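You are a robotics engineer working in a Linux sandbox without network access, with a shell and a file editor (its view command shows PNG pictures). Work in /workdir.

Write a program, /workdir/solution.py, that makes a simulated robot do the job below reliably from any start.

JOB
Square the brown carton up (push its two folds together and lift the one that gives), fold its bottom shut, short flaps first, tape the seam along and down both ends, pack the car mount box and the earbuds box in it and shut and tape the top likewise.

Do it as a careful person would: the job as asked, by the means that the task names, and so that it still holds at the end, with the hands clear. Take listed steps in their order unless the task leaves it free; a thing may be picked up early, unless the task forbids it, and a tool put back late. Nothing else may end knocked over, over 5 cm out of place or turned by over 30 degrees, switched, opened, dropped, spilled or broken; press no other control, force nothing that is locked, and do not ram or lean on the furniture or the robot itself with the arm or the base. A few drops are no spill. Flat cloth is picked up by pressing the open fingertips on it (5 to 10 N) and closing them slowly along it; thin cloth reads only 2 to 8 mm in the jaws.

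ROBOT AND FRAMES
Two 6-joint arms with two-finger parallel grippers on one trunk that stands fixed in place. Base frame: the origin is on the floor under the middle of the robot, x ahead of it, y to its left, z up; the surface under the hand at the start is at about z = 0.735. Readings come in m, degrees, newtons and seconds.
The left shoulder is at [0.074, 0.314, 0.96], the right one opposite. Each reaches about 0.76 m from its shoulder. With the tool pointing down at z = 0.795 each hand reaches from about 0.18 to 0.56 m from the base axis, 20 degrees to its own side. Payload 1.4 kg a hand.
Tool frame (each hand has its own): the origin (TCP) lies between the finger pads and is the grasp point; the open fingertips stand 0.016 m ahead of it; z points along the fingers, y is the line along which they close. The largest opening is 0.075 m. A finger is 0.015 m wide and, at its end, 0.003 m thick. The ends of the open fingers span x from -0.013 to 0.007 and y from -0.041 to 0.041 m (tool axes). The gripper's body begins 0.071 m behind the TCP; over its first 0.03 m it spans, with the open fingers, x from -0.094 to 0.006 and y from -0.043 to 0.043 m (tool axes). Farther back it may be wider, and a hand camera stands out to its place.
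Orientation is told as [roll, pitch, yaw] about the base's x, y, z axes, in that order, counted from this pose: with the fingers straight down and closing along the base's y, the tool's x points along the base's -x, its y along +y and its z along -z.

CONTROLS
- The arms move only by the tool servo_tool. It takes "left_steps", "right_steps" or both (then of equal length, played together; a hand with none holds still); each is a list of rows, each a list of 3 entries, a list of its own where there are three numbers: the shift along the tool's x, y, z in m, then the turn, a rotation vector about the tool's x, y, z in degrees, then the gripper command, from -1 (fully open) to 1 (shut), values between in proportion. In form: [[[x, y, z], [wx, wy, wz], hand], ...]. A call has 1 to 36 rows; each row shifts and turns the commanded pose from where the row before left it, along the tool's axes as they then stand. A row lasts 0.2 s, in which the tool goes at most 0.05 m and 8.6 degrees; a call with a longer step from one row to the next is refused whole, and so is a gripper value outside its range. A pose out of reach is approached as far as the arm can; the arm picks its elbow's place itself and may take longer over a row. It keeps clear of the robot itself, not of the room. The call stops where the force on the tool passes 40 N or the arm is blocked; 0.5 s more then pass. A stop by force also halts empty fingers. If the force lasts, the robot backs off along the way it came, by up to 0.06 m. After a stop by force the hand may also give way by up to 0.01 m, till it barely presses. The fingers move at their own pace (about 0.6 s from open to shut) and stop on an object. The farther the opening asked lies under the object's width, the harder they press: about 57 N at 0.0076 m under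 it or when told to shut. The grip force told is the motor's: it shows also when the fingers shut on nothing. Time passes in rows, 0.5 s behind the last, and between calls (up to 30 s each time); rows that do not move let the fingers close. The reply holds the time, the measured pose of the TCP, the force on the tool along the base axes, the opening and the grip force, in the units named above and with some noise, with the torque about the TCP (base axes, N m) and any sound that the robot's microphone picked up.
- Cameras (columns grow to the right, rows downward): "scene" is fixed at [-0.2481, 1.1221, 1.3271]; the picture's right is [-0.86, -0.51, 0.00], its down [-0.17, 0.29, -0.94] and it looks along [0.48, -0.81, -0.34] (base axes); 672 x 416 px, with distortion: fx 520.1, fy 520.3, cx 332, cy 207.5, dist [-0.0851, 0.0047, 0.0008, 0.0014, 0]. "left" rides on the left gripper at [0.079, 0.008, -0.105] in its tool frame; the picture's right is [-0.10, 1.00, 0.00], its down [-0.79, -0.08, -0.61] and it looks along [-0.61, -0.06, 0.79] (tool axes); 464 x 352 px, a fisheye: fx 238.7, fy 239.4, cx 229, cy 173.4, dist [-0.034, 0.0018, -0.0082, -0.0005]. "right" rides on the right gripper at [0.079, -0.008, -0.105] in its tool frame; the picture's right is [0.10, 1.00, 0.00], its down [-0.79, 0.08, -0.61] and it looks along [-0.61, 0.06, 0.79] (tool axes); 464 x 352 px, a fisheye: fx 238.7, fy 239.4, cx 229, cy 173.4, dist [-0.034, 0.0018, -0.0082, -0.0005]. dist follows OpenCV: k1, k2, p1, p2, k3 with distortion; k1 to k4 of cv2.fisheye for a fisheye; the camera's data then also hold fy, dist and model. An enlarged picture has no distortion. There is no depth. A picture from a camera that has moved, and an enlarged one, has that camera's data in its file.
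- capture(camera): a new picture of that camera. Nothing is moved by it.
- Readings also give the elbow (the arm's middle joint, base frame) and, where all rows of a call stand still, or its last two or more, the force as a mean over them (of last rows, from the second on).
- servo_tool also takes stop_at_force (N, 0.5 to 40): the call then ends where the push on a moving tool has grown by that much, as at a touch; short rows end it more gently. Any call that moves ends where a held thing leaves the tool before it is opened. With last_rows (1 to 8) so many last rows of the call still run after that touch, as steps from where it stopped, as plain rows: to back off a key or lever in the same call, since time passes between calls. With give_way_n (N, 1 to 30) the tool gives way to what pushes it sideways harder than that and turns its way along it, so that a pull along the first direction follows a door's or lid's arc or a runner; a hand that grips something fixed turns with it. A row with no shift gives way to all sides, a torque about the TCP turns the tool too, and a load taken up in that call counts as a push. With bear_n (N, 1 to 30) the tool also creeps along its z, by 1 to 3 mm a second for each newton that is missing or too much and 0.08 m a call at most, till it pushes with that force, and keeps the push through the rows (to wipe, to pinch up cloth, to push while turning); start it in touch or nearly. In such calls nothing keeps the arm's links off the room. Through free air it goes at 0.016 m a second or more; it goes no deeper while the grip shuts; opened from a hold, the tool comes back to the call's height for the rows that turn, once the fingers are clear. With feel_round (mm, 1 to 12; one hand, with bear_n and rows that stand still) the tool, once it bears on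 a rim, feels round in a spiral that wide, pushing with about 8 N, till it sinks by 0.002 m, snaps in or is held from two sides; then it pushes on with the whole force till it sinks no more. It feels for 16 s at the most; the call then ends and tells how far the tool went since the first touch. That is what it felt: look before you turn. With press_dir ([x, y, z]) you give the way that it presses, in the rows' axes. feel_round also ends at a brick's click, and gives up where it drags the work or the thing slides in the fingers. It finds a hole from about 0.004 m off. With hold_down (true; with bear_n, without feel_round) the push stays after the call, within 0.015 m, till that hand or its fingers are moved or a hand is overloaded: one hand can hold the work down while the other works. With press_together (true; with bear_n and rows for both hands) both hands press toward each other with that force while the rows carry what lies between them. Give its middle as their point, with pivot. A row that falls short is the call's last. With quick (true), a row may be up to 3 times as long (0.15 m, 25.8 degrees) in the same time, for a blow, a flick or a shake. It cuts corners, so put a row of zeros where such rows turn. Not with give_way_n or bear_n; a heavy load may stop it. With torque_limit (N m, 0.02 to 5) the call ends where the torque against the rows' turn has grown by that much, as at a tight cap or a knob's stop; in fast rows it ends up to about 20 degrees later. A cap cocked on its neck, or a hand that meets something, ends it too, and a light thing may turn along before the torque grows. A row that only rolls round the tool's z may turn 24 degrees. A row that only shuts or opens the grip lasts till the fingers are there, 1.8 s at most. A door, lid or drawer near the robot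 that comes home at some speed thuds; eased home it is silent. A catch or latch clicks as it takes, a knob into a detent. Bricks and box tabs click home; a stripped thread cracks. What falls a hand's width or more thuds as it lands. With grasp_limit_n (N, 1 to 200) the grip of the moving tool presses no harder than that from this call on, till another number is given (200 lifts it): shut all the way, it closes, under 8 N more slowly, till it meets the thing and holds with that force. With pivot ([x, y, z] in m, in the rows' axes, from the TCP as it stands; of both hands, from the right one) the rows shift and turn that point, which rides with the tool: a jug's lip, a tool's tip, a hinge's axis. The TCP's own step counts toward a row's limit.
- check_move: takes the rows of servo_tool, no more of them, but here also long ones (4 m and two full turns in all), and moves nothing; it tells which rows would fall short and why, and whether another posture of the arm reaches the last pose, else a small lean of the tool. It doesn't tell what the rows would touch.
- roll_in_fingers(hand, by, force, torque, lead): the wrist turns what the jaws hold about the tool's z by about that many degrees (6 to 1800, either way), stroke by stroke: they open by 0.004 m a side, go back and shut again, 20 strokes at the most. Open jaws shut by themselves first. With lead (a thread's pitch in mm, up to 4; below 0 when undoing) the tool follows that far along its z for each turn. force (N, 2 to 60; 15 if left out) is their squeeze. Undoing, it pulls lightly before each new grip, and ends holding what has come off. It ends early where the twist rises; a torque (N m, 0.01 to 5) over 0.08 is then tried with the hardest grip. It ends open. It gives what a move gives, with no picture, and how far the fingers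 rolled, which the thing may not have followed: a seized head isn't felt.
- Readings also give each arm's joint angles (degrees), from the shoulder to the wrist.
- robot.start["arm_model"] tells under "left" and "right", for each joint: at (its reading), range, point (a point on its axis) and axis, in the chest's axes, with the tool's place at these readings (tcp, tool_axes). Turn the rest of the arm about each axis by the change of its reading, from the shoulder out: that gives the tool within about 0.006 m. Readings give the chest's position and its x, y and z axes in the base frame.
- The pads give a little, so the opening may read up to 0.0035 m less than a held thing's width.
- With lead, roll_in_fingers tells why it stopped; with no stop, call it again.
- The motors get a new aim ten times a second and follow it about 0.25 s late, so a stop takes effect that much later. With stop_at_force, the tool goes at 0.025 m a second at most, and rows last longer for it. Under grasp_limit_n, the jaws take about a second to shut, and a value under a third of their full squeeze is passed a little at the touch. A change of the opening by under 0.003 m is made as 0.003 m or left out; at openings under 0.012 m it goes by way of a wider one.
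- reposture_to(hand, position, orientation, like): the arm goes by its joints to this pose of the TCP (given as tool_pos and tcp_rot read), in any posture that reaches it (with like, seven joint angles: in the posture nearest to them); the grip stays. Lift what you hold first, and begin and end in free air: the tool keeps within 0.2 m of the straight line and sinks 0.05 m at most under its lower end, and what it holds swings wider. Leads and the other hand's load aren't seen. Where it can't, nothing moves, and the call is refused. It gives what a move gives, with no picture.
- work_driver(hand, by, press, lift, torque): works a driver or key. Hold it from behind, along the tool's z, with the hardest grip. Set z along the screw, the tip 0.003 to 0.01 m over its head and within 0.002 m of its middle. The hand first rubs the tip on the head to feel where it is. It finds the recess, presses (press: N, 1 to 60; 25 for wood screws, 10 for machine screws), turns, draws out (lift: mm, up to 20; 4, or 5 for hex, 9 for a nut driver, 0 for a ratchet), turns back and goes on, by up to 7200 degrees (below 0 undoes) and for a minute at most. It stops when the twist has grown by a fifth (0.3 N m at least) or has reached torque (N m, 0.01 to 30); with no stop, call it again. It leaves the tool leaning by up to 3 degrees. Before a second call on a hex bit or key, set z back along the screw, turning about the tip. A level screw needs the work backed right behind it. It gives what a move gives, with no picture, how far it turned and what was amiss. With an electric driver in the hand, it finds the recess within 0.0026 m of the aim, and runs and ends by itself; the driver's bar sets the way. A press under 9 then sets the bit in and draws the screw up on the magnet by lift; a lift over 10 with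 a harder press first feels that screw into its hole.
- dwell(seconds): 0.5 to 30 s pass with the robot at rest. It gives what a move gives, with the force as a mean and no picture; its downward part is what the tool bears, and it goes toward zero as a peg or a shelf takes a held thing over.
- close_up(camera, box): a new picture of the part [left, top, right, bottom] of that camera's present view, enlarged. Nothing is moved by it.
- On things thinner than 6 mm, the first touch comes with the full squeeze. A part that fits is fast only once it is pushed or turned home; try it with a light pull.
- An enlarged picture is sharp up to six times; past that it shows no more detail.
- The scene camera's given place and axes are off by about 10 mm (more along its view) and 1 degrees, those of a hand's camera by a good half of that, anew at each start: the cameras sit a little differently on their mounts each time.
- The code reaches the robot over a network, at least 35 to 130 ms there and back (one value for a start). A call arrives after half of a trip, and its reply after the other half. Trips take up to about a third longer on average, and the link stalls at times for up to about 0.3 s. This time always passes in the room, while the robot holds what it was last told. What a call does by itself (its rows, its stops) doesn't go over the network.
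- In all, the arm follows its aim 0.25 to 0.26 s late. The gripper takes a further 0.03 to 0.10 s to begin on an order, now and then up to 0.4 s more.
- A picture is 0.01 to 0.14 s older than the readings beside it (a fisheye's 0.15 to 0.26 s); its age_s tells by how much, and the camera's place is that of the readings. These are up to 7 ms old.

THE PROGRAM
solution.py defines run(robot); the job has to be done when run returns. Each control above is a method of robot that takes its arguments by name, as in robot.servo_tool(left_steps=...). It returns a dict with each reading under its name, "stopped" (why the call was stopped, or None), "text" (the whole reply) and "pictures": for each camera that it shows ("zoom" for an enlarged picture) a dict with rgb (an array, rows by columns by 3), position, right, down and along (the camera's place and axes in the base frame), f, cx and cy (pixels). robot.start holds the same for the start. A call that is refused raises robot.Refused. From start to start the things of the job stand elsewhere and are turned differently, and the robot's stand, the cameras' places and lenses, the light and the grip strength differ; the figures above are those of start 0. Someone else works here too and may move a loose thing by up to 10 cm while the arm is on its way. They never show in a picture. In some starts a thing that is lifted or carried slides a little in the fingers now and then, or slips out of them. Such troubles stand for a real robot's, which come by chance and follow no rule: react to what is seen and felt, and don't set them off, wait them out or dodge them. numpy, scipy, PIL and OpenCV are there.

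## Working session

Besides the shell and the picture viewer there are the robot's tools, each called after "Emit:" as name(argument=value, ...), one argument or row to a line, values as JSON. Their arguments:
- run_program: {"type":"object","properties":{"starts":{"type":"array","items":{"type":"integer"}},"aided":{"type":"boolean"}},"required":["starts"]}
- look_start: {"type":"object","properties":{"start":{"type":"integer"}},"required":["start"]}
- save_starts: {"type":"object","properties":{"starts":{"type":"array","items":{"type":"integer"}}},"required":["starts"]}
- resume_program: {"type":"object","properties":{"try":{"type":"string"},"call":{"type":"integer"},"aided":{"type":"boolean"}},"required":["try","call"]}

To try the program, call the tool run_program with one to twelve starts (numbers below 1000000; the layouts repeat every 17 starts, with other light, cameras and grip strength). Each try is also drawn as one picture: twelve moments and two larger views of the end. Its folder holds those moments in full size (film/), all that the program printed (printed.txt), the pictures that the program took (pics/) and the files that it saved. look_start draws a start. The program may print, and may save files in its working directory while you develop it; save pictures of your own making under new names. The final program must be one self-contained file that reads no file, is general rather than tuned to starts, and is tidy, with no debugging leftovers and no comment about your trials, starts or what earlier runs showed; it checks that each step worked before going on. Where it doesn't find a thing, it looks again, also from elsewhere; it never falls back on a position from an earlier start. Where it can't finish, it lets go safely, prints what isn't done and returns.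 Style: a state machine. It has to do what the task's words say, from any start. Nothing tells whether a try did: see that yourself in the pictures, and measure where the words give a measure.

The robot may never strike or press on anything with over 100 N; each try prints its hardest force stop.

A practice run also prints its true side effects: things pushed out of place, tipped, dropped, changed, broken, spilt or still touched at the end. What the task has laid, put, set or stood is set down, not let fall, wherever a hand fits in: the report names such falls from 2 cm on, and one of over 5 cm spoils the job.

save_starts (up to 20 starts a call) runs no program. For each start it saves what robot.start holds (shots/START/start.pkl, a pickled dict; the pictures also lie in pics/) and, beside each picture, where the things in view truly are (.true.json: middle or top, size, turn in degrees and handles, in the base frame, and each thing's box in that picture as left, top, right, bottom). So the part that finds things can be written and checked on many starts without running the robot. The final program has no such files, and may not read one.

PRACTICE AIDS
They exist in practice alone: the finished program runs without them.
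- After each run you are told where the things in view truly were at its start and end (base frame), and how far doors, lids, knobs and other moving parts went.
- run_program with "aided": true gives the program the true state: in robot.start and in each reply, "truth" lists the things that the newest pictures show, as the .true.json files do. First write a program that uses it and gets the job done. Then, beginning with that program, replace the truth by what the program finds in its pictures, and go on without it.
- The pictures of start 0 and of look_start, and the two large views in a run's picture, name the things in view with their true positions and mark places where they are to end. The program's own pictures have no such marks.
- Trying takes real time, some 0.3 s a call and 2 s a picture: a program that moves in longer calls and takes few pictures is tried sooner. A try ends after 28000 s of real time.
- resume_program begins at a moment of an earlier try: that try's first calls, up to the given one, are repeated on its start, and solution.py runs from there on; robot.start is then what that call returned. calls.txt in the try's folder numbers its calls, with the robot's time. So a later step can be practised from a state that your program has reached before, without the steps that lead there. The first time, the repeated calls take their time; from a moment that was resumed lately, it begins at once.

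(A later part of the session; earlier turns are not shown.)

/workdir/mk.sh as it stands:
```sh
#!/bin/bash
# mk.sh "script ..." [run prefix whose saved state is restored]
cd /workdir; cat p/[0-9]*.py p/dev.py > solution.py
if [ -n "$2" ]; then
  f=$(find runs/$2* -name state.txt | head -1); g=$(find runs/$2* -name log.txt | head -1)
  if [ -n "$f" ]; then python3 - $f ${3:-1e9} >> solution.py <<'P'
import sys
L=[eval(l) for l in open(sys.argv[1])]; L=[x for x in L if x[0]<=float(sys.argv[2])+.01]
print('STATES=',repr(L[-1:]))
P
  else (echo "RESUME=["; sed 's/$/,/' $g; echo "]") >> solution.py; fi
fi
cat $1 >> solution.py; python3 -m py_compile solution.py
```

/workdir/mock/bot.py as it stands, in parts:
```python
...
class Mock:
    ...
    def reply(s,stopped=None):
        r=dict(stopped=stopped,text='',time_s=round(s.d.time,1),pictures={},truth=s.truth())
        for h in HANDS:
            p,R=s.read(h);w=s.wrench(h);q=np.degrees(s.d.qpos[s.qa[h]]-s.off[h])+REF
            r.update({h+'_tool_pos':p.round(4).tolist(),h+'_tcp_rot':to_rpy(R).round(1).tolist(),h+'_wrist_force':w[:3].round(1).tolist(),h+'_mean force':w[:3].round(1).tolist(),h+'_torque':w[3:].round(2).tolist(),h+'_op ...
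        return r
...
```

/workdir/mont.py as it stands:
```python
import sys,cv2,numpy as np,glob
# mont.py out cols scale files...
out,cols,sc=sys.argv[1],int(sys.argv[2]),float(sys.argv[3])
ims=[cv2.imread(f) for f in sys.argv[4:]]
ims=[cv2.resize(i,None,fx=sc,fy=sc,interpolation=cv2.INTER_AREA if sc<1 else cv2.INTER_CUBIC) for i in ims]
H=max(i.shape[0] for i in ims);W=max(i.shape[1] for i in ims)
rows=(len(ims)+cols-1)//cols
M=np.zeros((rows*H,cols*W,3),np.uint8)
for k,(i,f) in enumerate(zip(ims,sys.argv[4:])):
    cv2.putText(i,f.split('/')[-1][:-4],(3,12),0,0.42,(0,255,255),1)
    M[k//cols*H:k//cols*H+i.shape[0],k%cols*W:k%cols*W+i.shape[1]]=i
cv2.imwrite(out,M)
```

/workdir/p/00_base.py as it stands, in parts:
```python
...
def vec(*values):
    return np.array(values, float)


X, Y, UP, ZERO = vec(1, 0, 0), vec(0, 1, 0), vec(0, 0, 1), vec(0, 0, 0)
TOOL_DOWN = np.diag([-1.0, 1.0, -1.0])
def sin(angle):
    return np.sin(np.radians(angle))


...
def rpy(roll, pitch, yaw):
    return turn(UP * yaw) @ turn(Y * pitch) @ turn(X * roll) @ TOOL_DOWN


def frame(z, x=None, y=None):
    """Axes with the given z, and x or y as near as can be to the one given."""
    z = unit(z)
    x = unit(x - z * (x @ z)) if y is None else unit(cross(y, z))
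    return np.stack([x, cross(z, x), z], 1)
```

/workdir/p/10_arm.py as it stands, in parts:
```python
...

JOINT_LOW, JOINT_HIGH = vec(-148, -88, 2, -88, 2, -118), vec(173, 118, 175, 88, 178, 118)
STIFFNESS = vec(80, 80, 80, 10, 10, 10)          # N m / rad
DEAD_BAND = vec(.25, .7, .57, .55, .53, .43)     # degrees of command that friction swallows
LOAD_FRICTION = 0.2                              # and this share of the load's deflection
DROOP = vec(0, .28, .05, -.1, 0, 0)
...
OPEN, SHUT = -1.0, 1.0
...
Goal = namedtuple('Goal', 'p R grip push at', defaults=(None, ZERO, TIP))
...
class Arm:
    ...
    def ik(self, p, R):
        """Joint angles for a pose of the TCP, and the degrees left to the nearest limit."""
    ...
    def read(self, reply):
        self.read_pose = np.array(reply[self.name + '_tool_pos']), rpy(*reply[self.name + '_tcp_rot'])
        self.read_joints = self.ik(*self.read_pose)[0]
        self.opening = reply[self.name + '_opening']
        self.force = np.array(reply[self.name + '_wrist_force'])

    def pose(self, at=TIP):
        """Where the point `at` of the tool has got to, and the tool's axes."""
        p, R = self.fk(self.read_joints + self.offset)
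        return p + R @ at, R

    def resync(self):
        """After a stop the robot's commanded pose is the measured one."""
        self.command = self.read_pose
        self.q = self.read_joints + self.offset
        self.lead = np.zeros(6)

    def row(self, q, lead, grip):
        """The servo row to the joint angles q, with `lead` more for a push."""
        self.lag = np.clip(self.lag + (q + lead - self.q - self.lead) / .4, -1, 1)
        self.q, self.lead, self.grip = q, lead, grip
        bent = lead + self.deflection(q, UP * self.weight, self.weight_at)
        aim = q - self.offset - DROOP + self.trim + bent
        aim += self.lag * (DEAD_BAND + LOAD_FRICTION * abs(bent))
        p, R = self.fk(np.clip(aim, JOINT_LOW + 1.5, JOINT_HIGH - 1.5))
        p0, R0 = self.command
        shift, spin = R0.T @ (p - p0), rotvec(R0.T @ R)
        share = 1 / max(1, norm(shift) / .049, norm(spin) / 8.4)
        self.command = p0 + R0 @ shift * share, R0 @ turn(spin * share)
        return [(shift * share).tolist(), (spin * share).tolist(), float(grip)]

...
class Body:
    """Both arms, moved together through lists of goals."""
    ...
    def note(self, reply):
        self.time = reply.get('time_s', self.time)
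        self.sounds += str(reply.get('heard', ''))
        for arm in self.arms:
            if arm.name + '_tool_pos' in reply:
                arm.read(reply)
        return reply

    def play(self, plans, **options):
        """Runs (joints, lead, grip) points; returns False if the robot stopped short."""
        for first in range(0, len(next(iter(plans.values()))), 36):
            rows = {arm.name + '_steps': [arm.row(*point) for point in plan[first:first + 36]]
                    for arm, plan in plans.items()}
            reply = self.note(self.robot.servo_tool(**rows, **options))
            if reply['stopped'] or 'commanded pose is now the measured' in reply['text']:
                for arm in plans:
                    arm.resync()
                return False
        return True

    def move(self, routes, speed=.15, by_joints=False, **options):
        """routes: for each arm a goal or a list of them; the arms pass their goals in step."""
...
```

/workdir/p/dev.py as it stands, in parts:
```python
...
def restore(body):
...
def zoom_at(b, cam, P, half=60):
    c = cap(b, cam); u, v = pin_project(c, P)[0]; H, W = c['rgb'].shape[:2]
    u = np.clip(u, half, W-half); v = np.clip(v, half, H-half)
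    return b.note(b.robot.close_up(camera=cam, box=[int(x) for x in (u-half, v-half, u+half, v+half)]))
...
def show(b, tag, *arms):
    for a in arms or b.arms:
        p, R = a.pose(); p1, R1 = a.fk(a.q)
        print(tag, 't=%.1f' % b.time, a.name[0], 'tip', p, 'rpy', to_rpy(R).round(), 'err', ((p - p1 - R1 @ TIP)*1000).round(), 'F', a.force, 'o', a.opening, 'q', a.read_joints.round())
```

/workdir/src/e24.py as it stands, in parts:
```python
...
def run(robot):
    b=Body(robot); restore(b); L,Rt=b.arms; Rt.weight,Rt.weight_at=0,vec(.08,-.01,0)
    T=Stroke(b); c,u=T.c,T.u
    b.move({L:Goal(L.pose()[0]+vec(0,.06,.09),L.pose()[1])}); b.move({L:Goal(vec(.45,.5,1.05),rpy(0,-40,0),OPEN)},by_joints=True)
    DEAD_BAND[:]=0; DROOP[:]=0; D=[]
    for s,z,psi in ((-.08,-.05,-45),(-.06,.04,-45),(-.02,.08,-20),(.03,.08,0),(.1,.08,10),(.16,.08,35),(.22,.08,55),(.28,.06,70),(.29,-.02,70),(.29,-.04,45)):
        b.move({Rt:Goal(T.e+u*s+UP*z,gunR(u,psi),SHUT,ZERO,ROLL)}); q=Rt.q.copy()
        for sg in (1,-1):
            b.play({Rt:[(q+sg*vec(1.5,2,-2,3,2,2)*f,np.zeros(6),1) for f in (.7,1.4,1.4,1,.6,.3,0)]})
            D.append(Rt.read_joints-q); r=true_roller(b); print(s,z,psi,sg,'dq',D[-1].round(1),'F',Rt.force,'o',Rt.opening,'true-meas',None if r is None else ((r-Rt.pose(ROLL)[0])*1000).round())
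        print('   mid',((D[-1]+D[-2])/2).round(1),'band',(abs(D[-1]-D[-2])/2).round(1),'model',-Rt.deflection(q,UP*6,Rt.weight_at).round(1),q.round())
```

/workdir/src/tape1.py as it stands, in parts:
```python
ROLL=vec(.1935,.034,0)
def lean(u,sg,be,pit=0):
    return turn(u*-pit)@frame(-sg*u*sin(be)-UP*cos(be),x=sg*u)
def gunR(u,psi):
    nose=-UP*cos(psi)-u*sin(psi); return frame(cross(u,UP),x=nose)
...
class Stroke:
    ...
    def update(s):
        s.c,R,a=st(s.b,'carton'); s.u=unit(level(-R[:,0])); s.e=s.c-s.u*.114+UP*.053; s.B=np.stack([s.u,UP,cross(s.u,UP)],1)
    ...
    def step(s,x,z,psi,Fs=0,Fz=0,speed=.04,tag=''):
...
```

Emit:
resume_program(
  try="035_start0",
  call=178,
  aided=true,
)

```text
start 0: the program ran to its end; ended at 359 s after 32 calls; force stops 0; side effects: tape gun is still touched; picture: runs/040_start0/film.png
truly, at the start (base frame, m): brown carton middle [0.435, -0.01, 0.743], turned -90.0 degrees; car mount box middle [0.335, 0.272, 0.765], turned -138.0 degrees; brown carton inside top [0.39, -0.01, 0.819], turned -90.0 degrees; earbuds box middle [0.555, 0.281, 0.757], turned 176.0 degrees; red tape gun middle [0.479, -0.436, 0.77], turned 10.0 degrees; brown carton right bottom flap middle [0.35, -0.196, 0.745], turned to -0.0 degrees (shut 90.0, open 0.0); brown carton back bottom flap middle [0.346, -0.16, 0.752], turned to 0.0 degrees (shut 90.0, open 0.0); short pink lead middle [0.519, 0.688, 0.737]; brown carton back wall middle [0.435, -0.16, 0.752], turned to 178.0 degrees (shut 90.0, open 0.0); short blue lead middle [0.519, 0.773, 0.737]; narrow pink plug middle [0.602, 0.669, 0.739], turned -90.0 degrees; brown carton back top flap middle [0.524, -0.16, 0.752], turned to 0.0 degrees (shut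 90.0, open 0.0); wide pink plug middle [0.601, 0.709, 0.739], turned -90.0 degrees; short white lead middle [0.519, 0.858, 0.737]; narrow blue plug middle [0.602, 0.754, 0.739], turned -90.0 degrees; wide blue plug middle [0.601, 0.794, 0.739], turned -90.0 degrees
truly, at the end (base frame, m): brown carton middle [0.36, -0.11, 0.867], turned -88.0 degrees; car mount box middle [0.335, 0.273, 0.765], turned -138.0 degrees; earbuds box middle [0.555, 0.281, 0.757], turned 176.0 degrees; red tape gun middle [0.385, 0.124, 0.972], turned -88.0 degrees; brown carton left wall middle [0.433, 0.002, 0.867], turned to 87.5 degrees (shut 90.0, open 0.0); brown carton left top flap middle [0.433, 0.002, 0.783], turned to 0.3 degrees (shut 90.0, open 0.0); brown carton front bottom flap middle [0.398, -0.108, 0.918], turned to 90.4 degrees (shut 90.0, open 0.0); brown carton back wall middle [0.514, -0.11, 0.867], turned to 92.5 degrees (shut 90.0, open 0.0); brown carton front top flap middle [0.361, -0.11, 0.779], turned to 1.3 degrees (shut 90.0, open 0.0); short pink lead middle [0.519, 0.688, 0.737]; brown carton back top flap middle [0.513, -0.11, 0.779], turned to 1.1 degrees (shut 90.0, open 0.0); packing board middle [0.485, -0.085, 0.738], turned -90.0 degrees; narrow pink plug middle [0.602, 0.669, 0.739], turned -90.0 degrees; wide pink plug middle [0.601, 0.709, 0.739], turned -90.0 degrees; short blue lead middle [0.519, 0.773, 0.737]
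truly, parts that move: brown carton right bottom flap turns from 90 (shut) to 0 (open) degrees: -0 at the start, -0 to 96.5 on the way, 96.5 at the end; brown carton back bottom flap turns from 90 (shut) to 0 (open) degrees: 0 at the start, 0 to 90.3 on the way, 90.3 at the end; brown carton back wall turns from 90 (shut) to 0 (open) degrees: 178 at the start, 92.5 to 178 on the way, 92.5 at the end; brown carton back top flap turns from 90 (shut) to 0 (open) degrees: 0 at the start, 0 to 1.1 on the way, 1.1 at the end; brown carton left wall turns from 90 (shut) to 0 (open) degrees: 87.5 at the start, 87.5 to 87.5 on the way, 87.5 at the end; brown carton left top flap turns from 90 (shut) to 0 (open) degrees: 0.3 at the start, 0.3 to 0.3 on the way, 0.3 at the end; brown carton front bottom flap turns from 90 (shut) to 0 (open) degrees: 90.4 at the start, 90.4 to 90.4 on the way, 90.4 at the end; brown carton front top flap turns from 90 (shut) to 0 (open) degrees: 1.3 at the start, 1.3 to 1.3 on the way, 1.3 at the end
 6.8  0.6 -0. ] band [0.2 0.5 1.  1.  0.5 0.4] model [-0.   1.6  2.1  8.  -0.   0.3] [ 17. -26. 121.  -4. 104.   0.]
0.1 0.08 10 1 dq [ 1.   3.1 -1.   7.1  1.1  2.2] F [ 3.4  3.5 -1.4] o 0.0218 true-meas [-1. 11. 13.]
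0.1 0.08 10 -1 dq [ 0.6  1.5  1.3  5.1 -0.1  1. ] F [-1.6 -3.  -5.3] o 0.0218 true-meas [-0. 10. 13.]
   mid [0.8 2.3 0.2 6.1 0.5 1.6] band [0.2 0.8 1.1 1.  0.6 0.6] model [-0.   1.6  1.9  6.4 -0.   1.1] [ 40. -15. 113.  -8. 128. -10.]
0.16 0.08 35 1 dq [ 0.8  3.4 -0.8  5.6  1.   4.3] F [ 0.8  3.  -3.1] o 0.0218 true-meas [-11.  13.   5.]
0.16 0.08 35 -1 dq [ 0.1  1.5  0.4  4.6 -0.1  3.5] F [-3.1 -4.9 -6.8] o 0.0218 true-meas [-9. 11.  7.]
   mid [ 0.5  2.4 -0.2  5.1  0.4  3.9] band [0.4 0.9 0.6 0.5 0.5 0.4] model [-0.   1.7  1.5  3.4 -0.   2.7] [ 59.  11.  94. -15. 146. -35.]
0.22 0.08 55 1 dq [ 0.6  3.7 -1.7  6.8  0.5  6.6] F [ 1.9  6.4 -2.6] o 0.0218 true-meas [-15.  11.  -1.]
0.22 0.08 55 -1 dq [ 0.2  1.4 -0.   4.7 -0.2  5.2] F [-1.9 -4.7 -5.4] o 0.0218 true-meas [-16.   8.   1.]
   mid [ 0.4  2.5 -0.8  5.8  0.1  5.9] band [0.2 1.2 0.8 1.1 0.4 0.7] model [-0.   2.   1.3  1.7  0.   3.7] [ 67.  37.  68. -15. 154. -55.]
!! reach right [0.43  0.056 0.98 ] [-90. -20.  92.] [ 71.  75.  14.   1. 158. -70.] -12.6
TEXT 346.0 ['right hand out of reach, approached as far as the arm can: row 2 (row 2: the arm is stretched; short by 0.008 m and 1.0 degrees)']
0.28 0.06 70 1 dq [1.7 0.3 6.6 4.2 1.1 8.7] F [-1.2 -5.2 -3.7] o 0.0218 true-meas [-15.   6.  -4.]
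0.28 0.06 70 -1 dq [ 1.8 -2.4 10.3  1.2  1.4  7.9] F [-1.9 -7.2 -2.9] o 0.0218 true-meas [-16.   5.  -3.]
   mid [ 1.8 -1.   8.4  2.7  1.2  8.3] band [0.1 1.4 1.8 1.5 0.2 0.4] model [-0.   2.2  1.1  0.8 -0.   4.1] [ 71.  75.  14.   1. 158. -70.]
!! reach right [0.43  0.058 0.96 ] [-90. -20.  92.] [ 71.  72.  25.  -7. 158. -70.] -1.1
0.29 -0.02 70 1 dq [2.5 1.9 4.6 5.2 2.2 9.4] F [ 3.4 13.4 -6.9] o 0.0218 true-meas [-17.   5.  -6.]
0.29 -0.02 70 -1 dq [ 2.1 -1.1  7.   4.1  1.7  9.1] F [ -2.4 -10.3  -2.5] o 0.0218 true-meas [-16.   5.  -4.]
   mid [2.3 0.4 5.8 4.6 2.  9.3] band [0.2 1.5 1.2 0.6 0.3 0.2] model [-0.   2.3  1.2  0.8 -0.   4.1] [ 71.  77.  29. -16. 159. -70.]
0.29 -0.04 45 1 dq [2.5 3.4 1.9 6.3 2.4 8.2] F [ 2.1  6.4 -4.7] o 0.0218 true-meas [-10.   7.  -4.]
0.29 -0.04 45 -1 dq [2.2 0.5 3.1 5.4 1.7 7.3] F [-1.7 -6.9 -3.2] o 0.0218 true-meas [-10.   7.  -3.]
   mid [2.4 1.9 2.5 5.9 2.  7.7] band [0.2 1.4 0.6 0.4 0.4 0.5] model [-0.   2.2  1.3  1.9  0.   3.3] [ 69.  50.  68. -27. 156. -45.]
```

```bash
cd /workdir; grep mid runs/040_start0/printed.txt | head -4
```

```text
   mid [-0.3 -1.4  1.3  8.  -0.4 -4.7] band [0.2 0.5 0.5 0.4 0.7 0.3] model [-0.   1.5  1.2  4.7  0.  -2.8] [-42.  13. 144. -67.  46.  45.]
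   mid [ 0.3 -0.4  0.5  8.3  0.3 -4.5] band [0.2 0.7 0.7 0.7 0.7 0.1] model [-0.   1.5  1.6  5.  -0.  -2.8] [-39.  -6. 137. -42.  49.  45.]
   mid [ 1.7  1.4  0.6  7.5  1.8 -2.1] band [0.3 0.5 0.9 0.9 0.7 0.2] model [-0.   1.5  2.   7.6 -0.  -1.1] [-16. -26. 126. -10.  72.  20.]
   mid [ 1.1  2.   0.5  6.8  0.6 -0. ] band [0.2 0.5 1.  1.  0.5 0.4] model [-0.   1.6  2.1  8.  -0.   0.3] [ 17. -26. 121.  -4. 104.   0.]
```

```bash
cd /workdir; python3 - <<'E'
s=open('/workdir/p/10_arm.py').read()
s=s.replace("vec(-148, -88, 2, -88, 2, -118)","vec(-148, -88, 24, -88, 2, -118)")
s=s.replace("""            if reply['stopped'] or 'commanded pose is now the measured' in reply['text']:
                for arm in plans:
                    arm.resync()
                return False
        return True
""","""            if reply['stopped']:
                for arm in plans:
                    arm.resync()
                return False
            for arm in plans:
                if arm.name + ' hand out of reach' in reply['text']:
                    arm.adrift = True
        return True

    def anchor(self, arm):
        \"\"\"In free air: makes the robot's commanded pose the one that is on record here.\"\"\"
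        p, R = arm.command
        q = arm.ik(p, R)[0]
        self.note(self.robot.reposture_to(hand=arm.name, position=p.tolist(), orientation=angles(R).tolist(),
                                          like=np.insert(q, 2, 0).tolist()))
        arm.adrift = False
""")
s=s.replace("        self.lead = np.zeros(6)\n\n    def row","        self.lead = np.zeros(6)\n        self.adrift = False\n\n    def row")
open('/workdir/p/10_arm.py','w').write(s)
s=open('/workdir/p/00_base.py').read()
s=s.replace("def frame(","def angles(R):\n    return Rotation.from_matrix(R @ TOOL_DOWN).as_euler('xyz', degrees=True)\n\n\ndef frame(")
open('/workdir/p/00_base.py','w').write(s)
s=open('/workdir/src/e24.py').read()
s=s.replace("    DEAD_BAND[:]=0","    for a in b.arms: show(b,'pre',a); b.anchor(a); show(b,'post',a)\n    DEAD_BAND[:]=0").replace("(.28,.06,70),(.29,-.02,70),(.29,-.04,45)","(.26,.04,55)")
s=s.replace("print(s,z,psi,sg,'dq'","0 and print(s,z,psi,sg,'dq'")
open('/workdir/src/e24.py','w').write(s)
E
./mk.sh src/e24.py 035
```

```text
(no output)
```

Emit:
resume_program(
  try="035_start0",
  call=178,
  aided=true,
)

```text
start 0: the program ran to its end; ended at 351 s after 28 calls; force stops 0; side effects: tape gun is still touched; picture: runs/041_start0/film.png
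truly, at the start (base frame, m): brown carton middle [0.435, -0.01, 0.743], turned -90.0 degrees; car mount box middle [0.335, 0.272, 0.765], turned -138.0 degrees; brown carton inside top [0.39, -0.01, 0.819], turned -90.0 degrees; earbuds box middle [0.555, 0.281, 0.757], turned 176.0 degrees; red tape gun middle [0.479, -0.436, 0.77], turned 10.0 degrees; brown carton right bottom flap middle [0.35, -0.196, 0.745], turned to -0.0 degrees (shut 90.0, open 0.0); brown carton back bottom flap middle [0.346, -0.16, 0.752], turned to 0.0 degrees (shut 90.0, open 0.0); short pink lead middle [0.519, 0.688, 0.737]; brown carton back wall middle [0.435, -0.16, 0.752], turned to 178.0 degrees (shut 90.0, open 0.0); short blue lead middle [0.519, 0.773, 0.737]; narrow pink plug middle [0.602, 0.669, 0.739], turned -90.0 degrees; brown carton back top flap middle [0.524, -0.16, 0.752], turned to 0.0 degrees (shut 90.0, open 0.0); wide pink plug middle [0.601, 0.709, 0.739], turned -90.0 degrees; short white lead middle [0.519, 0.858, 0.737]; narrow blue plug middle [0.602, 0.754, 0.739], turned -90.0 degrees; wide blue plug middle [0.601, 0.794, 0.739], turned -90.0 degrees
truly, at the end (base frame, m): brown carton middle [0.36, -0.11, 0.867], turned -88.0 degrees; car mount box middle [0.335, 0.273, 0.765], turned -138.0 degrees; brown carton inside top [0.437, -0.107, 0.912], turned -88.0 degrees; earbuds box middle [0.555, 0.281, 0.757], turned 176.0 degrees; red tape gun middle [0.408, 0.106, 1.059], turned -87.0 degrees; brown carton left bottom flap middle [0.433, -0.036, 0.909], turned to 97.8 degrees (shut 90.0, open 0.0); brown carton left wall middle [0.433, 0.002, 0.867], turned to 87.5 degrees (shut 90.0, open 0.0); brown carton front bottom flap middle [0.398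, -0.108, 0.918], turned to 90.4 degrees (shut 90.0, open 0.0); brown carton back bottom flap middle [0.476, -0.111, 0.918], turned to 90.3 degrees (shut 90.0, open 0.0); brown carton left top flap middle [0.433, 0.002, 0.783], turned to 0.3 degrees (shut 90.0, open 0.0); brown carton back wall middle [0.514, -0.11, 0.867], turned to 92.5 degrees (shut 90.0, open 0.0); short pink lead middle [0.519, 0.688, 0.737]; narrow pink plug middle [0.602, 0.669, 0.739], turned -90.0 degrees; wide pink plug middle [0.601, 0.709, 0.739], turned -90.0 degrees; brown carton front top flap middle [0.361, -0.11, 0.779], turned to 1.3 degrees (shut 90.0, open 0.0); short blue lead middle [0.519, 0.773, 0.737]
truly, parts that move: brown carton right bottom flap turns from 90 (shut) to 0 (open) degrees: -0 at the start, -0 to 96.5 on the way, 96.5 at the end; brown carton back bottom flap turns from 90 (shut) to 0 (open) degrees: 0 at the start, 0 to 90.3 on the way, 90.3 at the end; brown carton back wall turns from 90 (shut) to 0 (open) degrees: 178 at the start, 92.5 to 178 on the way, 92.5 at the end; brown carton back top flap turns from 90 (shut) to 0 (open) degrees: 0 at the start, 0 to 1.1 on the way, 1.1 at the end; brown carton left wall turns from 90 (shut) to 0 (open) degrees: 87.5 at the start, 87.5 to 87.5 on the way, 87.5 at the end; brown carton left top flap turns from 90 (shut) to 0 (open) degrees: 0.3 at the start, 0.3 to 0.3 on the way, 0.3 at the end; brown carton front bottom flap turns from 90 (shut) to 0 (open) degrees: 90.4 at the start, 90.4 to 90.4 on the way, 90.4 at the end; brown carton front top flap turns from 90 (shut) to 0 (open) degrees: 1.3 at the start, 1.3 to 1.3 on the way, 1.3 at the end
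carton t=300 c [ 0.437 -0.11   0.867] x [ 0.04 -1.   -0.  ] top [ 0.  0. -1.] wall 88 {'kb': 90, 'kt': 1, 'fb': 90, 'ft': 1, 'rb': 96}
pre t=305.2 l tip [0.447 0.499 1.052] rpy [  9. -33.  -5.] err [-3. -1.  2.] F [-0.6 -0.3 -1.4] o 0.0748 q [-28.  14.  73.  60.  81. -28.]
post t=306.1 l tip [0.448 0.504 1.05 ] rpy [  0. -39.   1.] err [-2.  4. -0.] F [4.7 3.  2.6] o 0.0748 q [-33.  13.  76.  56.  70. -26.]
pre t=306.1 r tip [ 0.439 -0.449  1.063] rpy [ 57. -74. -61.] err [ 0. -0.  1.] F [-1.4  1.1 -4.5] o 0.0218 q [-36. -18. 137. -18.  57.   8.]
post t=307.0 r tip [ 0.445 -0.453  1.073] rpy [ 66. -76. -70.] err [ 7. -3. 10.] F [ 0.7  1.3 -2.6] o 0.0218 q [-36. -17. 137. -23.  57.   9.]
   mid [-0.1  1.2  1.   3.2  0.  -1.7] band [0.3 0.5 0.5 0.8 0.8 0.4] model [-0.   1.5  1.2  4.7  0.  -2.8] [-42.  13. 144. -67.  46.  45.]
   mid [-0.1  0.9  0.8  4.1 -0.  -2.1] band [0.3 0.7 0.7 0.8 0.8 0.3] model [-0.   1.5  1.6  5.  -0.  -2.8] [-39.  -6. 137. -42.  49.  45.]
   mid [ 0.   1.4  1.4  5.   0.1 -0.6] band [0.3 0.5 0.7 0.5 0.7 0.4] model [-0.   1.5  2.   7.6 -0.  -1.1] [-16. -26. 126. -10.  72.  20.]
   mid [-0.4  1.   1.6  5.1 -0.6  0.5] band [0.3 0.5 0.8 0.6 0.5 0.5] model [-0.   1.6  2.1  8.  -0.   0.3] [ 17. -26. 121.  -4. 104.   0.]
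   mid [0.  1.  1.2 4.2 0.  1.3] band [0.2 0.6 0.9 0.8 0.3 0.4] model [-0.   1.6  1.9  6.4 -0.   1.1] [ 40. -15. 113.  -8. 128. -10.]
   mid [0.  1.1 1.4 1.5 0.2 1.9] band [0.3 0.8 0.6 0.5 0.5 0.5] model [-0.   1.7  1.5  3.4 -0.   2.7] [ 59.  11.  94. -15. 146. -35.]
   mid [-0.   1.3  1.   0.9  0.3  3.2] band [0.2 1.2 0.9 0.9 0.5 0.6] model [-0.   2.   1.3  1.7  0.   3.7] [ 67.  37.  68. -15. 154. -55.]
   mid [-0.1  1.7  0.5  0.9  0.2  3.1] band [0.2 1.4 0.7 0.2 0.4 0.2] model [-0.   2.1  1.3  1.5 -0.   3.7] [ 69.  48.  59. -17. 156. -55.]
```

```bash
cd /workdir; python3 - <<'E'
s=open('/workdir/p/10_arm.py').read()
a=s.index("            if reply['stopped']:\n                for arm in plans:"); e=s.index("    def anchor")
s=s[:a]+"""            short = [arm for arm in plans if reply['stopped'] or f'\\n{arm.name} hand' in '\\n' + reply['text']]
            for arm in short:
                arm.resync()
            if short:
                return False
        return True

"""+s[e:]
s=s.replace("        arm.adrift = False\n","").replace("        self.adrift = False\n","")
s=s.replace("LOAD_FRICTION = 0.2                              # and this share of the load's deflection","LOAD_FRICTION = 0.05                             # and this share of the load's deflection")
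s=s.replace("vec(.25, .7, .57, .55, .53, .43)","vec(.25, .55, .6, .55, .53, .4)")
s=s.replace("        aim += self.lag * (DEAD_BAND + LOAD_FRICTION * abs(bent))\n","        band = DEAD_BAND + LOAD_FRICTION * abs(bent)\n        band[1] += .9 * max(0, sin(q[1]))\n        aim += self.lag * band\n")
open('/workdir/p/10_arm.py','w').write(s)
E
cat src/tape1.py > src/e25.py; cat >> src/e25.py <<'E'
def run(robot):
    b=Body(robot); restore(b); L,Rt=b.arms; Rt.weight,Rt.weight_at=4.1,vec(.09,-.01,0)
    b.move({L:Goal(L.pose()[0]+vec(0,.06,.09),L.pose()[1])}); b.anchor(L); b.anchor(Rt)
    P=lambda y,z:Goal(vec(.44,y,z),lean(Y,1,40,10),OPEN)
    b.move({L:[P(.06,1.0),P(.04,.85),P(-.045,.85),P(0,.86),P(0,1.0)]})
    T=Stroke(b); c,u=T.c,T.u
    H=lambda dz,F:Goal(c+u*.05+UP*(.053+dz),lean(u,1,38,15),0.,-UP*F)
    b.move({L:H(.03,0),Rt:Goal(T.e-u*.04-UP*.045,gunR(u,-45),SHUT,ZERO,ROLL)}); show(b,'hover')
    b.move({L:[H(0,3),H(0,15)]},.05); show(b,'held',L); T.update()
    T.step(-.022,-.045,-45); m=T.step(-.012,-.045,-45,4,tag='wall')
    for z in (-.025,-.009): m=T.step(None,z,-45,4,2)
    s0=m[0]
    for k in range(6):
        m=T.step(s0+.002,.0+.005*k,-42+3*k,2.5,2,tag='corner'); T.I[0]=0
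        if m[0]>s0+.008: break
    T.step(s0+.02,m[1],-20,2,0)
    T.step(s0+.025,None,-10,3,-4,tag='top')
    for x in (.04,.06): T.step(x,None,0,3,-6)
    b.move({L:H(0,0)},.05); b.move({L:H(.06,0)})
    b.move({L:Goal(vec(.45,.45,1.05),rpy(0,-40,0),OPEN)},by_joints=True)
    for x,psi in ((.12,20),(.18,45),(.21,58)): m=T.step(x,None,psi,3,-5,speed=.06)
    z=m[1]
    for k in range(6):
        m=T.step(.222+.006*k,z-.002,62,2,-3,tag='far'); T.I[1]=0
        if m[1]<z-.007: break
    for k in range(1,6):
        m=T.step(None,z-.012-.011*k,66,-1,-3,tag='down')
    zoom_at(b,'scene',T.c+UP*.03+u*.1,45)
E
./mk.sh src/e25.py 035
```

```text
(no output)
```

Emit:
resume_program(
  try="035_start0",
  call=178,
  aided=true,
)

```text
start 0: the program ran to its end; ended at 345 s after 33 calls; force stops 0; side effects: tape gun is still touched; picture: runs/042_start0/film.png
truly, at the start (base frame, m): brown carton middle [0.435, -0.01, 0.743], turned -90.0 degrees; car mount box middle [0.335, 0.272, 0.765], turned -138.0 degrees; brown carton inside top [0.39, -0.01, 0.819], turned -90.0 degrees; earbuds box middle [0.555, 0.281, 0.757], turned 176.0 degrees; red tape gun middle [0.479, -0.436, 0.77], turned 10.0 degrees; brown carton right bottom flap middle [0.35, -0.196, 0.745], turned to -0.0 degrees (shut 90.0, open 0.0); brown carton back bottom flap middle [0.346, -0.16, 0.752], turned to 0.0 degrees (shut 90.0, open 0.0); short pink lead middle [0.519, 0.688, 0.737]; brown carton back wall middle [0.435, -0.16, 0.752], turned to 178.0 degrees (shut 90.0, open 0.0); short blue lead middle [0.519, 0.773, 0.737]; narrow pink plug middle [0.602, 0.669, 0.739], turned -90.0 degrees; brown carton back top flap middle [0.524, -0.16, 0.752], turned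 to 0.0 degrees (shut 90.0, open 0.0); wide pink plug middle [0.601, 0.709, 0.739], turned -90.0 degrees; short white lead middle [0.519, 0.858, 0.737]; narrow blue plug middle [0.602, 0.754, 0.739], turned -90.0 degrees; wide blue plug middle [0.601, 0.794, 0.739], turned -90.0 degrees
truly, at the end (base frame, m): brown carton middle [0.369, -0.154, 0.867], turned -85.0 degrees; car mount box middle [0.335, 0.273, 0.765], turned -138.0 degrees; earbuds box middle [0.555, 0.281, 0.757], turned 176.0 degrees; red tape gun middle [0.41, 0.076, 0.97], turned -86.0 degrees; brown carton left wall middle [0.435, -0.038, 0.867], turned to 87.5 degrees (shut 90.0, open 0.0); brown carton left top flap middle [0.435, -0.038, 0.783], turned to 0.3 degrees (shut 90.0, open 0.0); brown carton front bottom flap middle [0.407, -0.15, 0.918], turned to 90.5 degrees (shut 90.0, open 0.0); brown carton back bottom flap middle [0.484, -0.149, 0.918], turned to 90.0 degrees (shut 90.0, open 0.0); brown carton back wall middle [0.522, -0.145, 0.867], turned to 92.5 degrees (shut 90.0, open 0.0); packing board middle [0.485, -0.085, 0.738], turned -90.0 degrees; brown carton front top flap middle [0.369, -0.154, 0.779], turned to 0.2 degrees (shut 90.0, open 0.0); brown carton back top flap middle [0.521, -0.145, 0.779], turned to 1.3 degrees (shut 90.0, open 0.0); short pink lead middle [0.519, 0.688, 0.737]; narrow pink plug middle [0.602, 0.669, 0.739], turned -90.0 degrees; wide pink plug middle [0.601, 0.709, 0.739], turned -90.0 degrees
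truly, parts that move: brown carton right bottom flap turns from 90 (shut) to 0 (open) degrees: -0 at the start, -0 to 96.5 on the way, 96.3 at the end; brown carton back bottom flap turns from 90 (shut) to 0 (open) degrees: 0 at the start, 0 to 90.3 on the way, 90 at the end; brown carton back wall turns from 90 (shut) to 0 (open) degrees: 178 at the start, 92.4 to 178 on the way, 92.5 at the end; brown carton back top flap turns from 90 (shut) to 0 (open) degrees: 0 at the start, 0 to 4.1 on the way, 1.3 at the end; brown carton left wall turns from 90 (shut) to 0 (open) degrees: 87.5 at the start, 87.5 to 87.6 on the way, 87.5 at the end; brown carton left top flap turns from 90 (shut) to 0 (open) degrees: 0.3 at the start, 0.3 to 0.3 on the way, 0.3 at the end; brown carton front bottom flap turns from 90 (shut) to 0 (open) degrees: 90.4 at the start, 90.4 to 90.5 on the way, 90.5 at the end; brown carton front top flap turns from 90 (shut) to 0 (open) degrees: 1.3 at the start, -1.9 to 1.3 on the way, 0.2 at the end
6. 24.  0.] I [-13. -17.   1.] F [-0.9 -5.6  0.5] carton [-0.  0.  0.]
HEARD 320.6 rip
top 320.6 aim [14. 11.] -10 F 3 -4 got [ 34.   9. -12.] rot err [2. 4. 5.] true [30. 24. -3.] I [-25.   0.   8.] F [-1.8 -0.3  2.5] carton [-0.  0.  0.]
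 321.9 aim [40.  9.] 0 F 3 -6 got [44.  5. -5.] rot err [2. 4. 4.] true [42. 23.  4.] I [-28.   0.  11.] F [-1.4  1.9 -1.2] carton [-0.  0.  0.]
HEARD 323.1 rip
 323.1 aim [60.  5.] 0 F 3 -6 got [60.  5.  3.] rot err [1. 3. 4.] true [59. 24. 12.] I [-28.   0.   9.] F [-1.3  3.4 -0.4] carton [-0.  0.  1.]
HEARD 331.9 rip
 331.9 aim [120.   5.] 20 F 3 -5 got [126.   7.  11.] rot err [-1.  4.  5.] true [132.  21.  14.] I [-30.   0.   3.] F [-1.2 -1.4 -1.9] carton [ 0.  0. -1.]
HEARD 333.6 rip
 333.6 aim [180.   7.] 45 F 3 -5 got [182.  10.  12.] rot err [-2.  4.  5.] true [187.  18.   2.] I [-30.   0.  -5.] F [-3.1  1.7 -1. ] carton [ 0.  0. -1.]
HEARD 334.8 rip
 334.8 aim [210.  10.] 58 F 3 -5 got [208.  11.   8.] rot err [-2.  4.  4.] true [212.  15.  -7.] I [-29.   0.  -9.] F [-3.7  0.9 -1. ] carton [ 0.  0. -1.]
far 335.8 aim [222.   9.] 62 F 2 -3 got [211.  12.  -1.] rot err [-1.  3.  3.] true [214.  15. -16.] I [-23.  -2.  -9.] F [-0.9 -1.   0.7] carton [ 0.  0. -2.]
far 336.9 aim [228.   9.] 62 F 2 -3 got [219.  12.  -2.] rot err [-1.  2.  2.] true [222.  14. -18.] I [-17.  -2.  -8.] F [-5.3 -0.8 -2.1] carton [ 0.  0. -2.]
far 337.9 aim [234.   9.] 62 F 2 -3 got [228.  12.  -3.] rot err [-1.  2.  1.] true [231.  15. -20.] I [-14.  -2.  -6.] F [-6.7 -0.2 -2.1] carton [ 0.  0. -2.]
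far 338.9 aim [240.   9.] 62 F 2 -3 got [248.  -4.  -2.] rot err [-0.  2.  4.] true [252.  -1. -17.] I [-19.   8.  -5.] F [-3.4 -2.6 -1.1] carton [ 0.  0. -2.]
down 340.5 aim [248. -12.] 66 F -1 -3 got [248. -30. -12.] rot err [ 1. -1.  2.] true [252. -30. -29.] I [ 0. 11.  2.] F [-5.2 -2.7 -2.3] carton [ 0.  0. -2.]
down 341.3 aim [248. -23.] 66 F -1 -3 got [247. -29.  -5.] rot err [ 1. -1.  1.] true [252. -30. -25.] I [ 0. 15.  5.] F [-0.3 -3.8 -0.3] carton [ 0.  0. -2.]
down 342.1 aim [247. -34.] 66 F -1 -3 got [246. -36.  -1.] rot err [ 0. -2.  2.] true [252. -36. -22.] I [ 0. 16.  5.] F [-0.5 -1.5 -1.8] carton [ 0.  0. -2.]
down 343.1 aim [246. -45.] 66 F -1 -3 got [245. -44.   0.] rot err [ 0. -2.  2.] true [250. -44. -21.] I [ 0. 15.  5.] F [ 0.2 -1.8 -0.2] carton [-1.  0. -2.]
down 344.2 aim [245. -56.] 66 F -1 -3 got [244. -57.   0.] rot err [ 1. -2.  2.] true [250. -57. -19.] I [ 0. 16.  5.] F [ 3.8 -2.9  0.2] carton [-1.  0. -3.]
```

```bash
cd /workdir; head -22 runs/042_start0/printed.txt | cut -c1-190
```

```text
carton t=308 c [ 0.444 -0.148  0.867] x [ 0.08 -1.   -0.  ] top [ 0.  0. -1.] wall 88 {'kb': 90, 'kt': 1, 'fb': 90, 'ft': 1, 'rb': 96}
hover t=309.4 l tip [ 0.436 -0.096  0.952] rpy [ 18. -36. -97.] err [-4.  2.  2.] F [-0.8  1.2  0. ] o 0.0377 q [ 45.  32.  73.  37.  76. -41.]
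hover t=309.4 r tip [ 0.484 -0.462  0.988] rpy [ 90. -44. -85.] err [-2. -2. -1.] F [-1.2  0.1 -1.5] o 0.0218 q [-40.  15. 140. -65.  45.  46.]
held t=311.2 l tip [ 0.432 -0.09   0.924] rpy [ 16. -35. -95.] err [-8.  8.  3.] F [-0.6  1.9 22.4] o 0.0377 q [ 44.  33.  78.  33.  76. -40.]
carton t=311 c [ 0.448 -0.148  0.867] x [ 0.08 -1.   -0.  ] top [ 0.  0. -1.] wall 88 {'kb': 90, 'kt': 4, 'fb': 90, 'ft': -2, 'rb': 96}
 312.4 aim [-22. -45.] -45 F 0 0 got [-20. -42.  -3.] rot err [-0.  1.  1.] true [-23. -33.  -2.] I [-1. -2.  2.] F [-1.9 -5.8  2.3] carton [0. 0. 0.]
HEARD 313.4 rip
wall 313.4 aim [-12. -45.] -45 F 4 0 got [-11. -43.  -3.] rot err [-0.  1. -0.] true [-18. -36.  -1.] I [-2. -3.  4.] F [-7.8 -6.5  2.2] carton [-0.  0.  0.]
HEARD 314.7 rip
 314.7 aim [-11. -25.] -45 F 4 2 got [-12. -18.   6.] rot err [-1.  0. -0.] true [-17. -10.   7.] I [ 0. -8.  0.] F [-4.9 -7.4  0.7] carton [-0.  0.  0.]
 315.7 aim [-12.  -9.] -45 F 4 2 got [-11.  -7.   4.] rot err [-1.  0.  0.] true [-16.   1.   7.] I [ 0. -9. -2.] F [-3.7 -6.5 -0.2] carton [0. 0. 1.]
HEARD 316.8 rip
corner 316.8 aim [-9.  0.] -42 F 2.5 2 got [-5.  8.  4.] rot err [-2.  0.  1.] true [-11.  16.   5.] I [ -2. -14.  -4.] F [-3.7 -6.1 -0.7] carton [0. 0. 1.]
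corner 317.6 aim [-9.  5.] -39 F 2.5 2 got [ 6. 14. -2.] rot err [-2.  1.  3.] true [ 1. 22.  2.] I [ -9. -19.  -3.] F [-1.8 -3.4  2.7] carton [-0.  0.  0.]
 319.3 aim [ 9. 14.] -20 F 2 0 got [31. 11. -7.] rot err [-2.  2.  3.] true [26. 24.  0.] I [-13. -17.   1.] F [-0.9 -5.6  0.5] carton [-0.  0.  0.]
HEARD 320.6 rip
top 320.6 aim [14. 11.] -10 F 3 -4 got [ 34.   9. -12.] rot err [2. 4. 5.] true [30. 24. -3.] I [-25.   0.   8.] F [-1.8 -0.3  2.5] carton [-0.  0.  0.]
 321.9 aim [40.  9.] 0 F 3 -6 got [44.  5. -5.] rot err [2. 4. 4.] true [42. 23.  4.] I [-28.   0.  11.] F [-1.4  1.9 -1.2] carton [-0.  0.  0.]
HEARD 323.1 rip
 323.1 aim [60.  5.] 0 F 3 -6 got [60.  5.  3.] rot err [1. 3. 4.] true [59. 24. 12.] I [-28.   0.   9.] F [-1.3  3.4 -0.4] carton [-0.  0.  1.]
HEARD 331.9 rip
 331.9 aim [120.   5.] 20 F 3 -5 got [126.   7.  11.] rot err [-1.  4.  5.] true [132.  21.  14.] I [-30.   0.   3.] F [-1.2 -1.4 -1.9] carton [ 0.  0. -1.]
```

```bash
cd /workdir; tail -1 runs/042_start0/calls.txt; cat src/tape1.py > src/e26.py; cat >> src/e26.py <<'E'
def run(robot):
    b=Body(robot); restore(b); L,Rt=b.arms
    T=Stroke(b); c,u=T.c,T.u; T.I=vec(0,.016,.005)
    b.move({L:Goal(vec(.55,.20,1.0),rpy(-10,-45,-70),OPEN)},by_joints=True)
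    look=lambda: zoom_at(b,'left',T.c+UP*.03+u*.11,60)
    look()
    for s,z in ((.232,-.045),(.226,-.03),(.220,-.015),(.214,-.03),(.208,-.045)): m=T.step(s,z,66,-1,0,tag='in')
    look()
    T.step(.27,-.03,60,0,0,tag='off'); look()
E
./mk.sh src/e26.py 042; python3 mont.py v/m.png 3 1 $(ls runs/042_start0/pics/*zoom.png | tail -1)
```

```text
211 344.5 s close_up
```

Emit:
resume_program(
  try="042_start0",
  call=211,
  aided=true,
)

```text
start 0: the program ran to its end; ended at 356 s after 13 calls; force stops 0; side effects: tape gun is still touched; picture: runs/043_start0/film.png
truly, at the start (base frame, m): brown carton middle [0.435, -0.01, 0.743], turned -90.0 degrees; car mount box middle [0.335, 0.272, 0.765], turned -138.0 degrees; brown carton inside top [0.39, -0.01, 0.819], turned -90.0 degrees; earbuds box middle [0.555, 0.281, 0.757], turned 176.0 degrees; red tape gun middle [0.479, -0.436, 0.77], turned 10.0 degrees; brown carton right bottom flap middle [0.35, -0.196, 0.745], turned to -0.0 degrees (shut 90.0, open 0.0); brown carton back bottom flap middle [0.346, -0.16, 0.752], turned to 0.0 degrees (shut 90.0, open 0.0); short pink lead middle [0.519, 0.688, 0.737]; brown carton back wall middle [0.435, -0.16, 0.752], turned to 178.0 degrees (shut 90.0, open 0.0); short blue lead middle [0.519, 0.773, 0.737]; narrow pink plug middle [0.602, 0.669, 0.739], turned -90.0 degrees; brown carton back top flap middle [0.524, -0.16, 0.752], turned to 0.0 degrees (shut 90.0, open 0.0); wide pink plug middle [0.601, 0.709, 0.739], turned -90.0 degrees; short white lead middle [0.519, 0.858, 0.737]; narrow blue plug middle [0.602, 0.754, 0.739], turned -90.0 degrees; wide blue plug middle [0.601, 0.794, 0.739], turned -90.0 degrees
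truly, at the end (base frame, m): brown carton middle [0.369, -0.198, 0.867], turned -82.0 degrees; car mount box middle [0.335, 0.273, 0.765], turned -138.0 degrees; earbuds box middle [0.555, 0.281, 0.757], turned 176.0 degrees; red tape gun middle [0.403, 0.096, 1.001], turned -84.0 degrees; brown carton left wall middle [0.43, -0.08, 0.867], turned to 87.5 degrees (shut 90.0, open 0.0); brown carton left bottom flap middle [0.433, -0.117, 0.909], turned to 97.6 degrees (shut 90.0, open 0.0); brown carton left top flap middle [0.43, -0.08, 0.783], turned to 0.3 degrees (shut 90.0, open 0.0); brown carton front bottom flap middle [0.407, -0.193, 0.918], turned to 90.5 degrees (shut 90.0, open 0.0); brown carton back bottom flap middle [0.484, -0.188, 0.918], turned to 90.0 degrees (shut 90.0, open 0.0); packing board middle [0.485, -0.085, 0.738], turned -90.0 degrees; brown carton back wall middle [0.522, -0.183, 0.867], turned to 92.5 degrees (shut 90.0, open 0.0); brown carton front top flap middle [0.369, -0.198, 0.779], turned to 0.2 degrees (shut 90.0, open 0.0); brown carton back top flap middle [0.521, -0.183, 0.779], turned to 1.2 degrees (shut 90.0, open 0.0); carton leaflet middle [0.836, -0.123, 0.868], turned -89.0 degrees
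truly, parts that move: brown carton right bottom flap turns from 90 (shut) to 0 (open) degrees: -0 at the start, -0 to 96.5 on the way, 96.1 at the end; brown carton back bottom flap turns from 90 (shut) to 0 (open) degrees: 0 at the start, 0 to 90.3 on the way, 90 at the end; brown carton back wall turns from 90 (shut) to 0 (open) degrees: 178 at the start, 92.4 to 178 on the way, 92.5 at the end; brown carton back top flap turns from 90 (shut) to 0 (open) degrees: 0 at the start, 0 to 4.1 on the way, 1.2 at the end; brown carton left wall turns from 90 (shut) to 0 (open) degrees: 87.5 at the start, 87.5 to 87.6 on the way, 87.5 at the end; brown carton left top flap turns from 90 (shut) to 0 (open) degrees: 0.3 at the start, 0.3 to 0.3 on the way, 0.3 at the end; brown carton front bottom flap turns from 90 (shut) to 0 (open) degrees: 90.4 at the start, 90.4 to 90.5 on the way, 90.5 at the end; brown carton front top flap turns from 90 (shut) to 0 (open) degrees: 1.3 at the start, -1.9 to 1.3 on the way, 0.2 at the end
carton t=344 c [ 0.446 -0.15   0.867] x [ 0.1 -1.  -0. ] top [ 0.  0. -1.] wall 88 {'kb': 90, 'kt': 1, 'fb': 90, 'rb': 96}
!! reach left [0.55 0.2  1.  ] [-10. -45. -70.] [ -0.  59.  14. 101.  44. -72.] -25.6
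in 349.1 aim [232. -45.] 66 F -1 0 got [227. -24.   3.] rot err [-0. -1.  0.] true [232. -24. -18.] I [3. 3. 3.] F [ 5.5 -6.2  2.2] carton [-18.  -0.  -2.]
in 350.0 aim [226. -30.] 66 F -1 0 got [224. -23.   1.] rot err [-0. -1. -0.] true [229. -23. -20.] I [ 4. -1.  2.] F [ 6.  -4.9  1. ] carton [-22.   0.  -2.]
in 351.1 aim [220. -15.] 66 F -1 0 got [220. -11.  -0.] rot err [-0. -1. -0.] true [226. -11. -21.] I [ 4. -3.  2.] F [ 5.7 -7.7  2.1] carton [-25.   0.  -3.]
in 352.4 aim [214. -30.] 66 F -1 0 got [214. -32.  -1.] rot err [-0. -1. -1.] true [220. -32. -23.] I [ 4. -2.  3.] F [ 1.1 -1.   0.1] carton [-32.  -0.  -4.]
in 353.4 aim [208. -45.] 66 F -1 0 got [205. -45.   0.] rot err [ 0. -1. -1.] true [210. -44. -20.] I [ 6. -2.  3.] F [-0.2 -2.8 -1.2] carton [-41.  -0.  -4.]
HEARD 356.1 snap
off 356.1 aim [270. -30.] 60 F 0 0 got [275. -34.   1.] rot err [ 0. -1.  0.] true [278. -33. -15.] I [ 2. -0.  3.] F [-6.8 -4.1 -2.3] carton [-41.  -0.  -4.]
```

```bash
cd /workdir; python3 mont.py v/m.png 3 1 $(ls runs/043_start0/pics/*zoom.png | tail -4)
```

```text
(no output)
```

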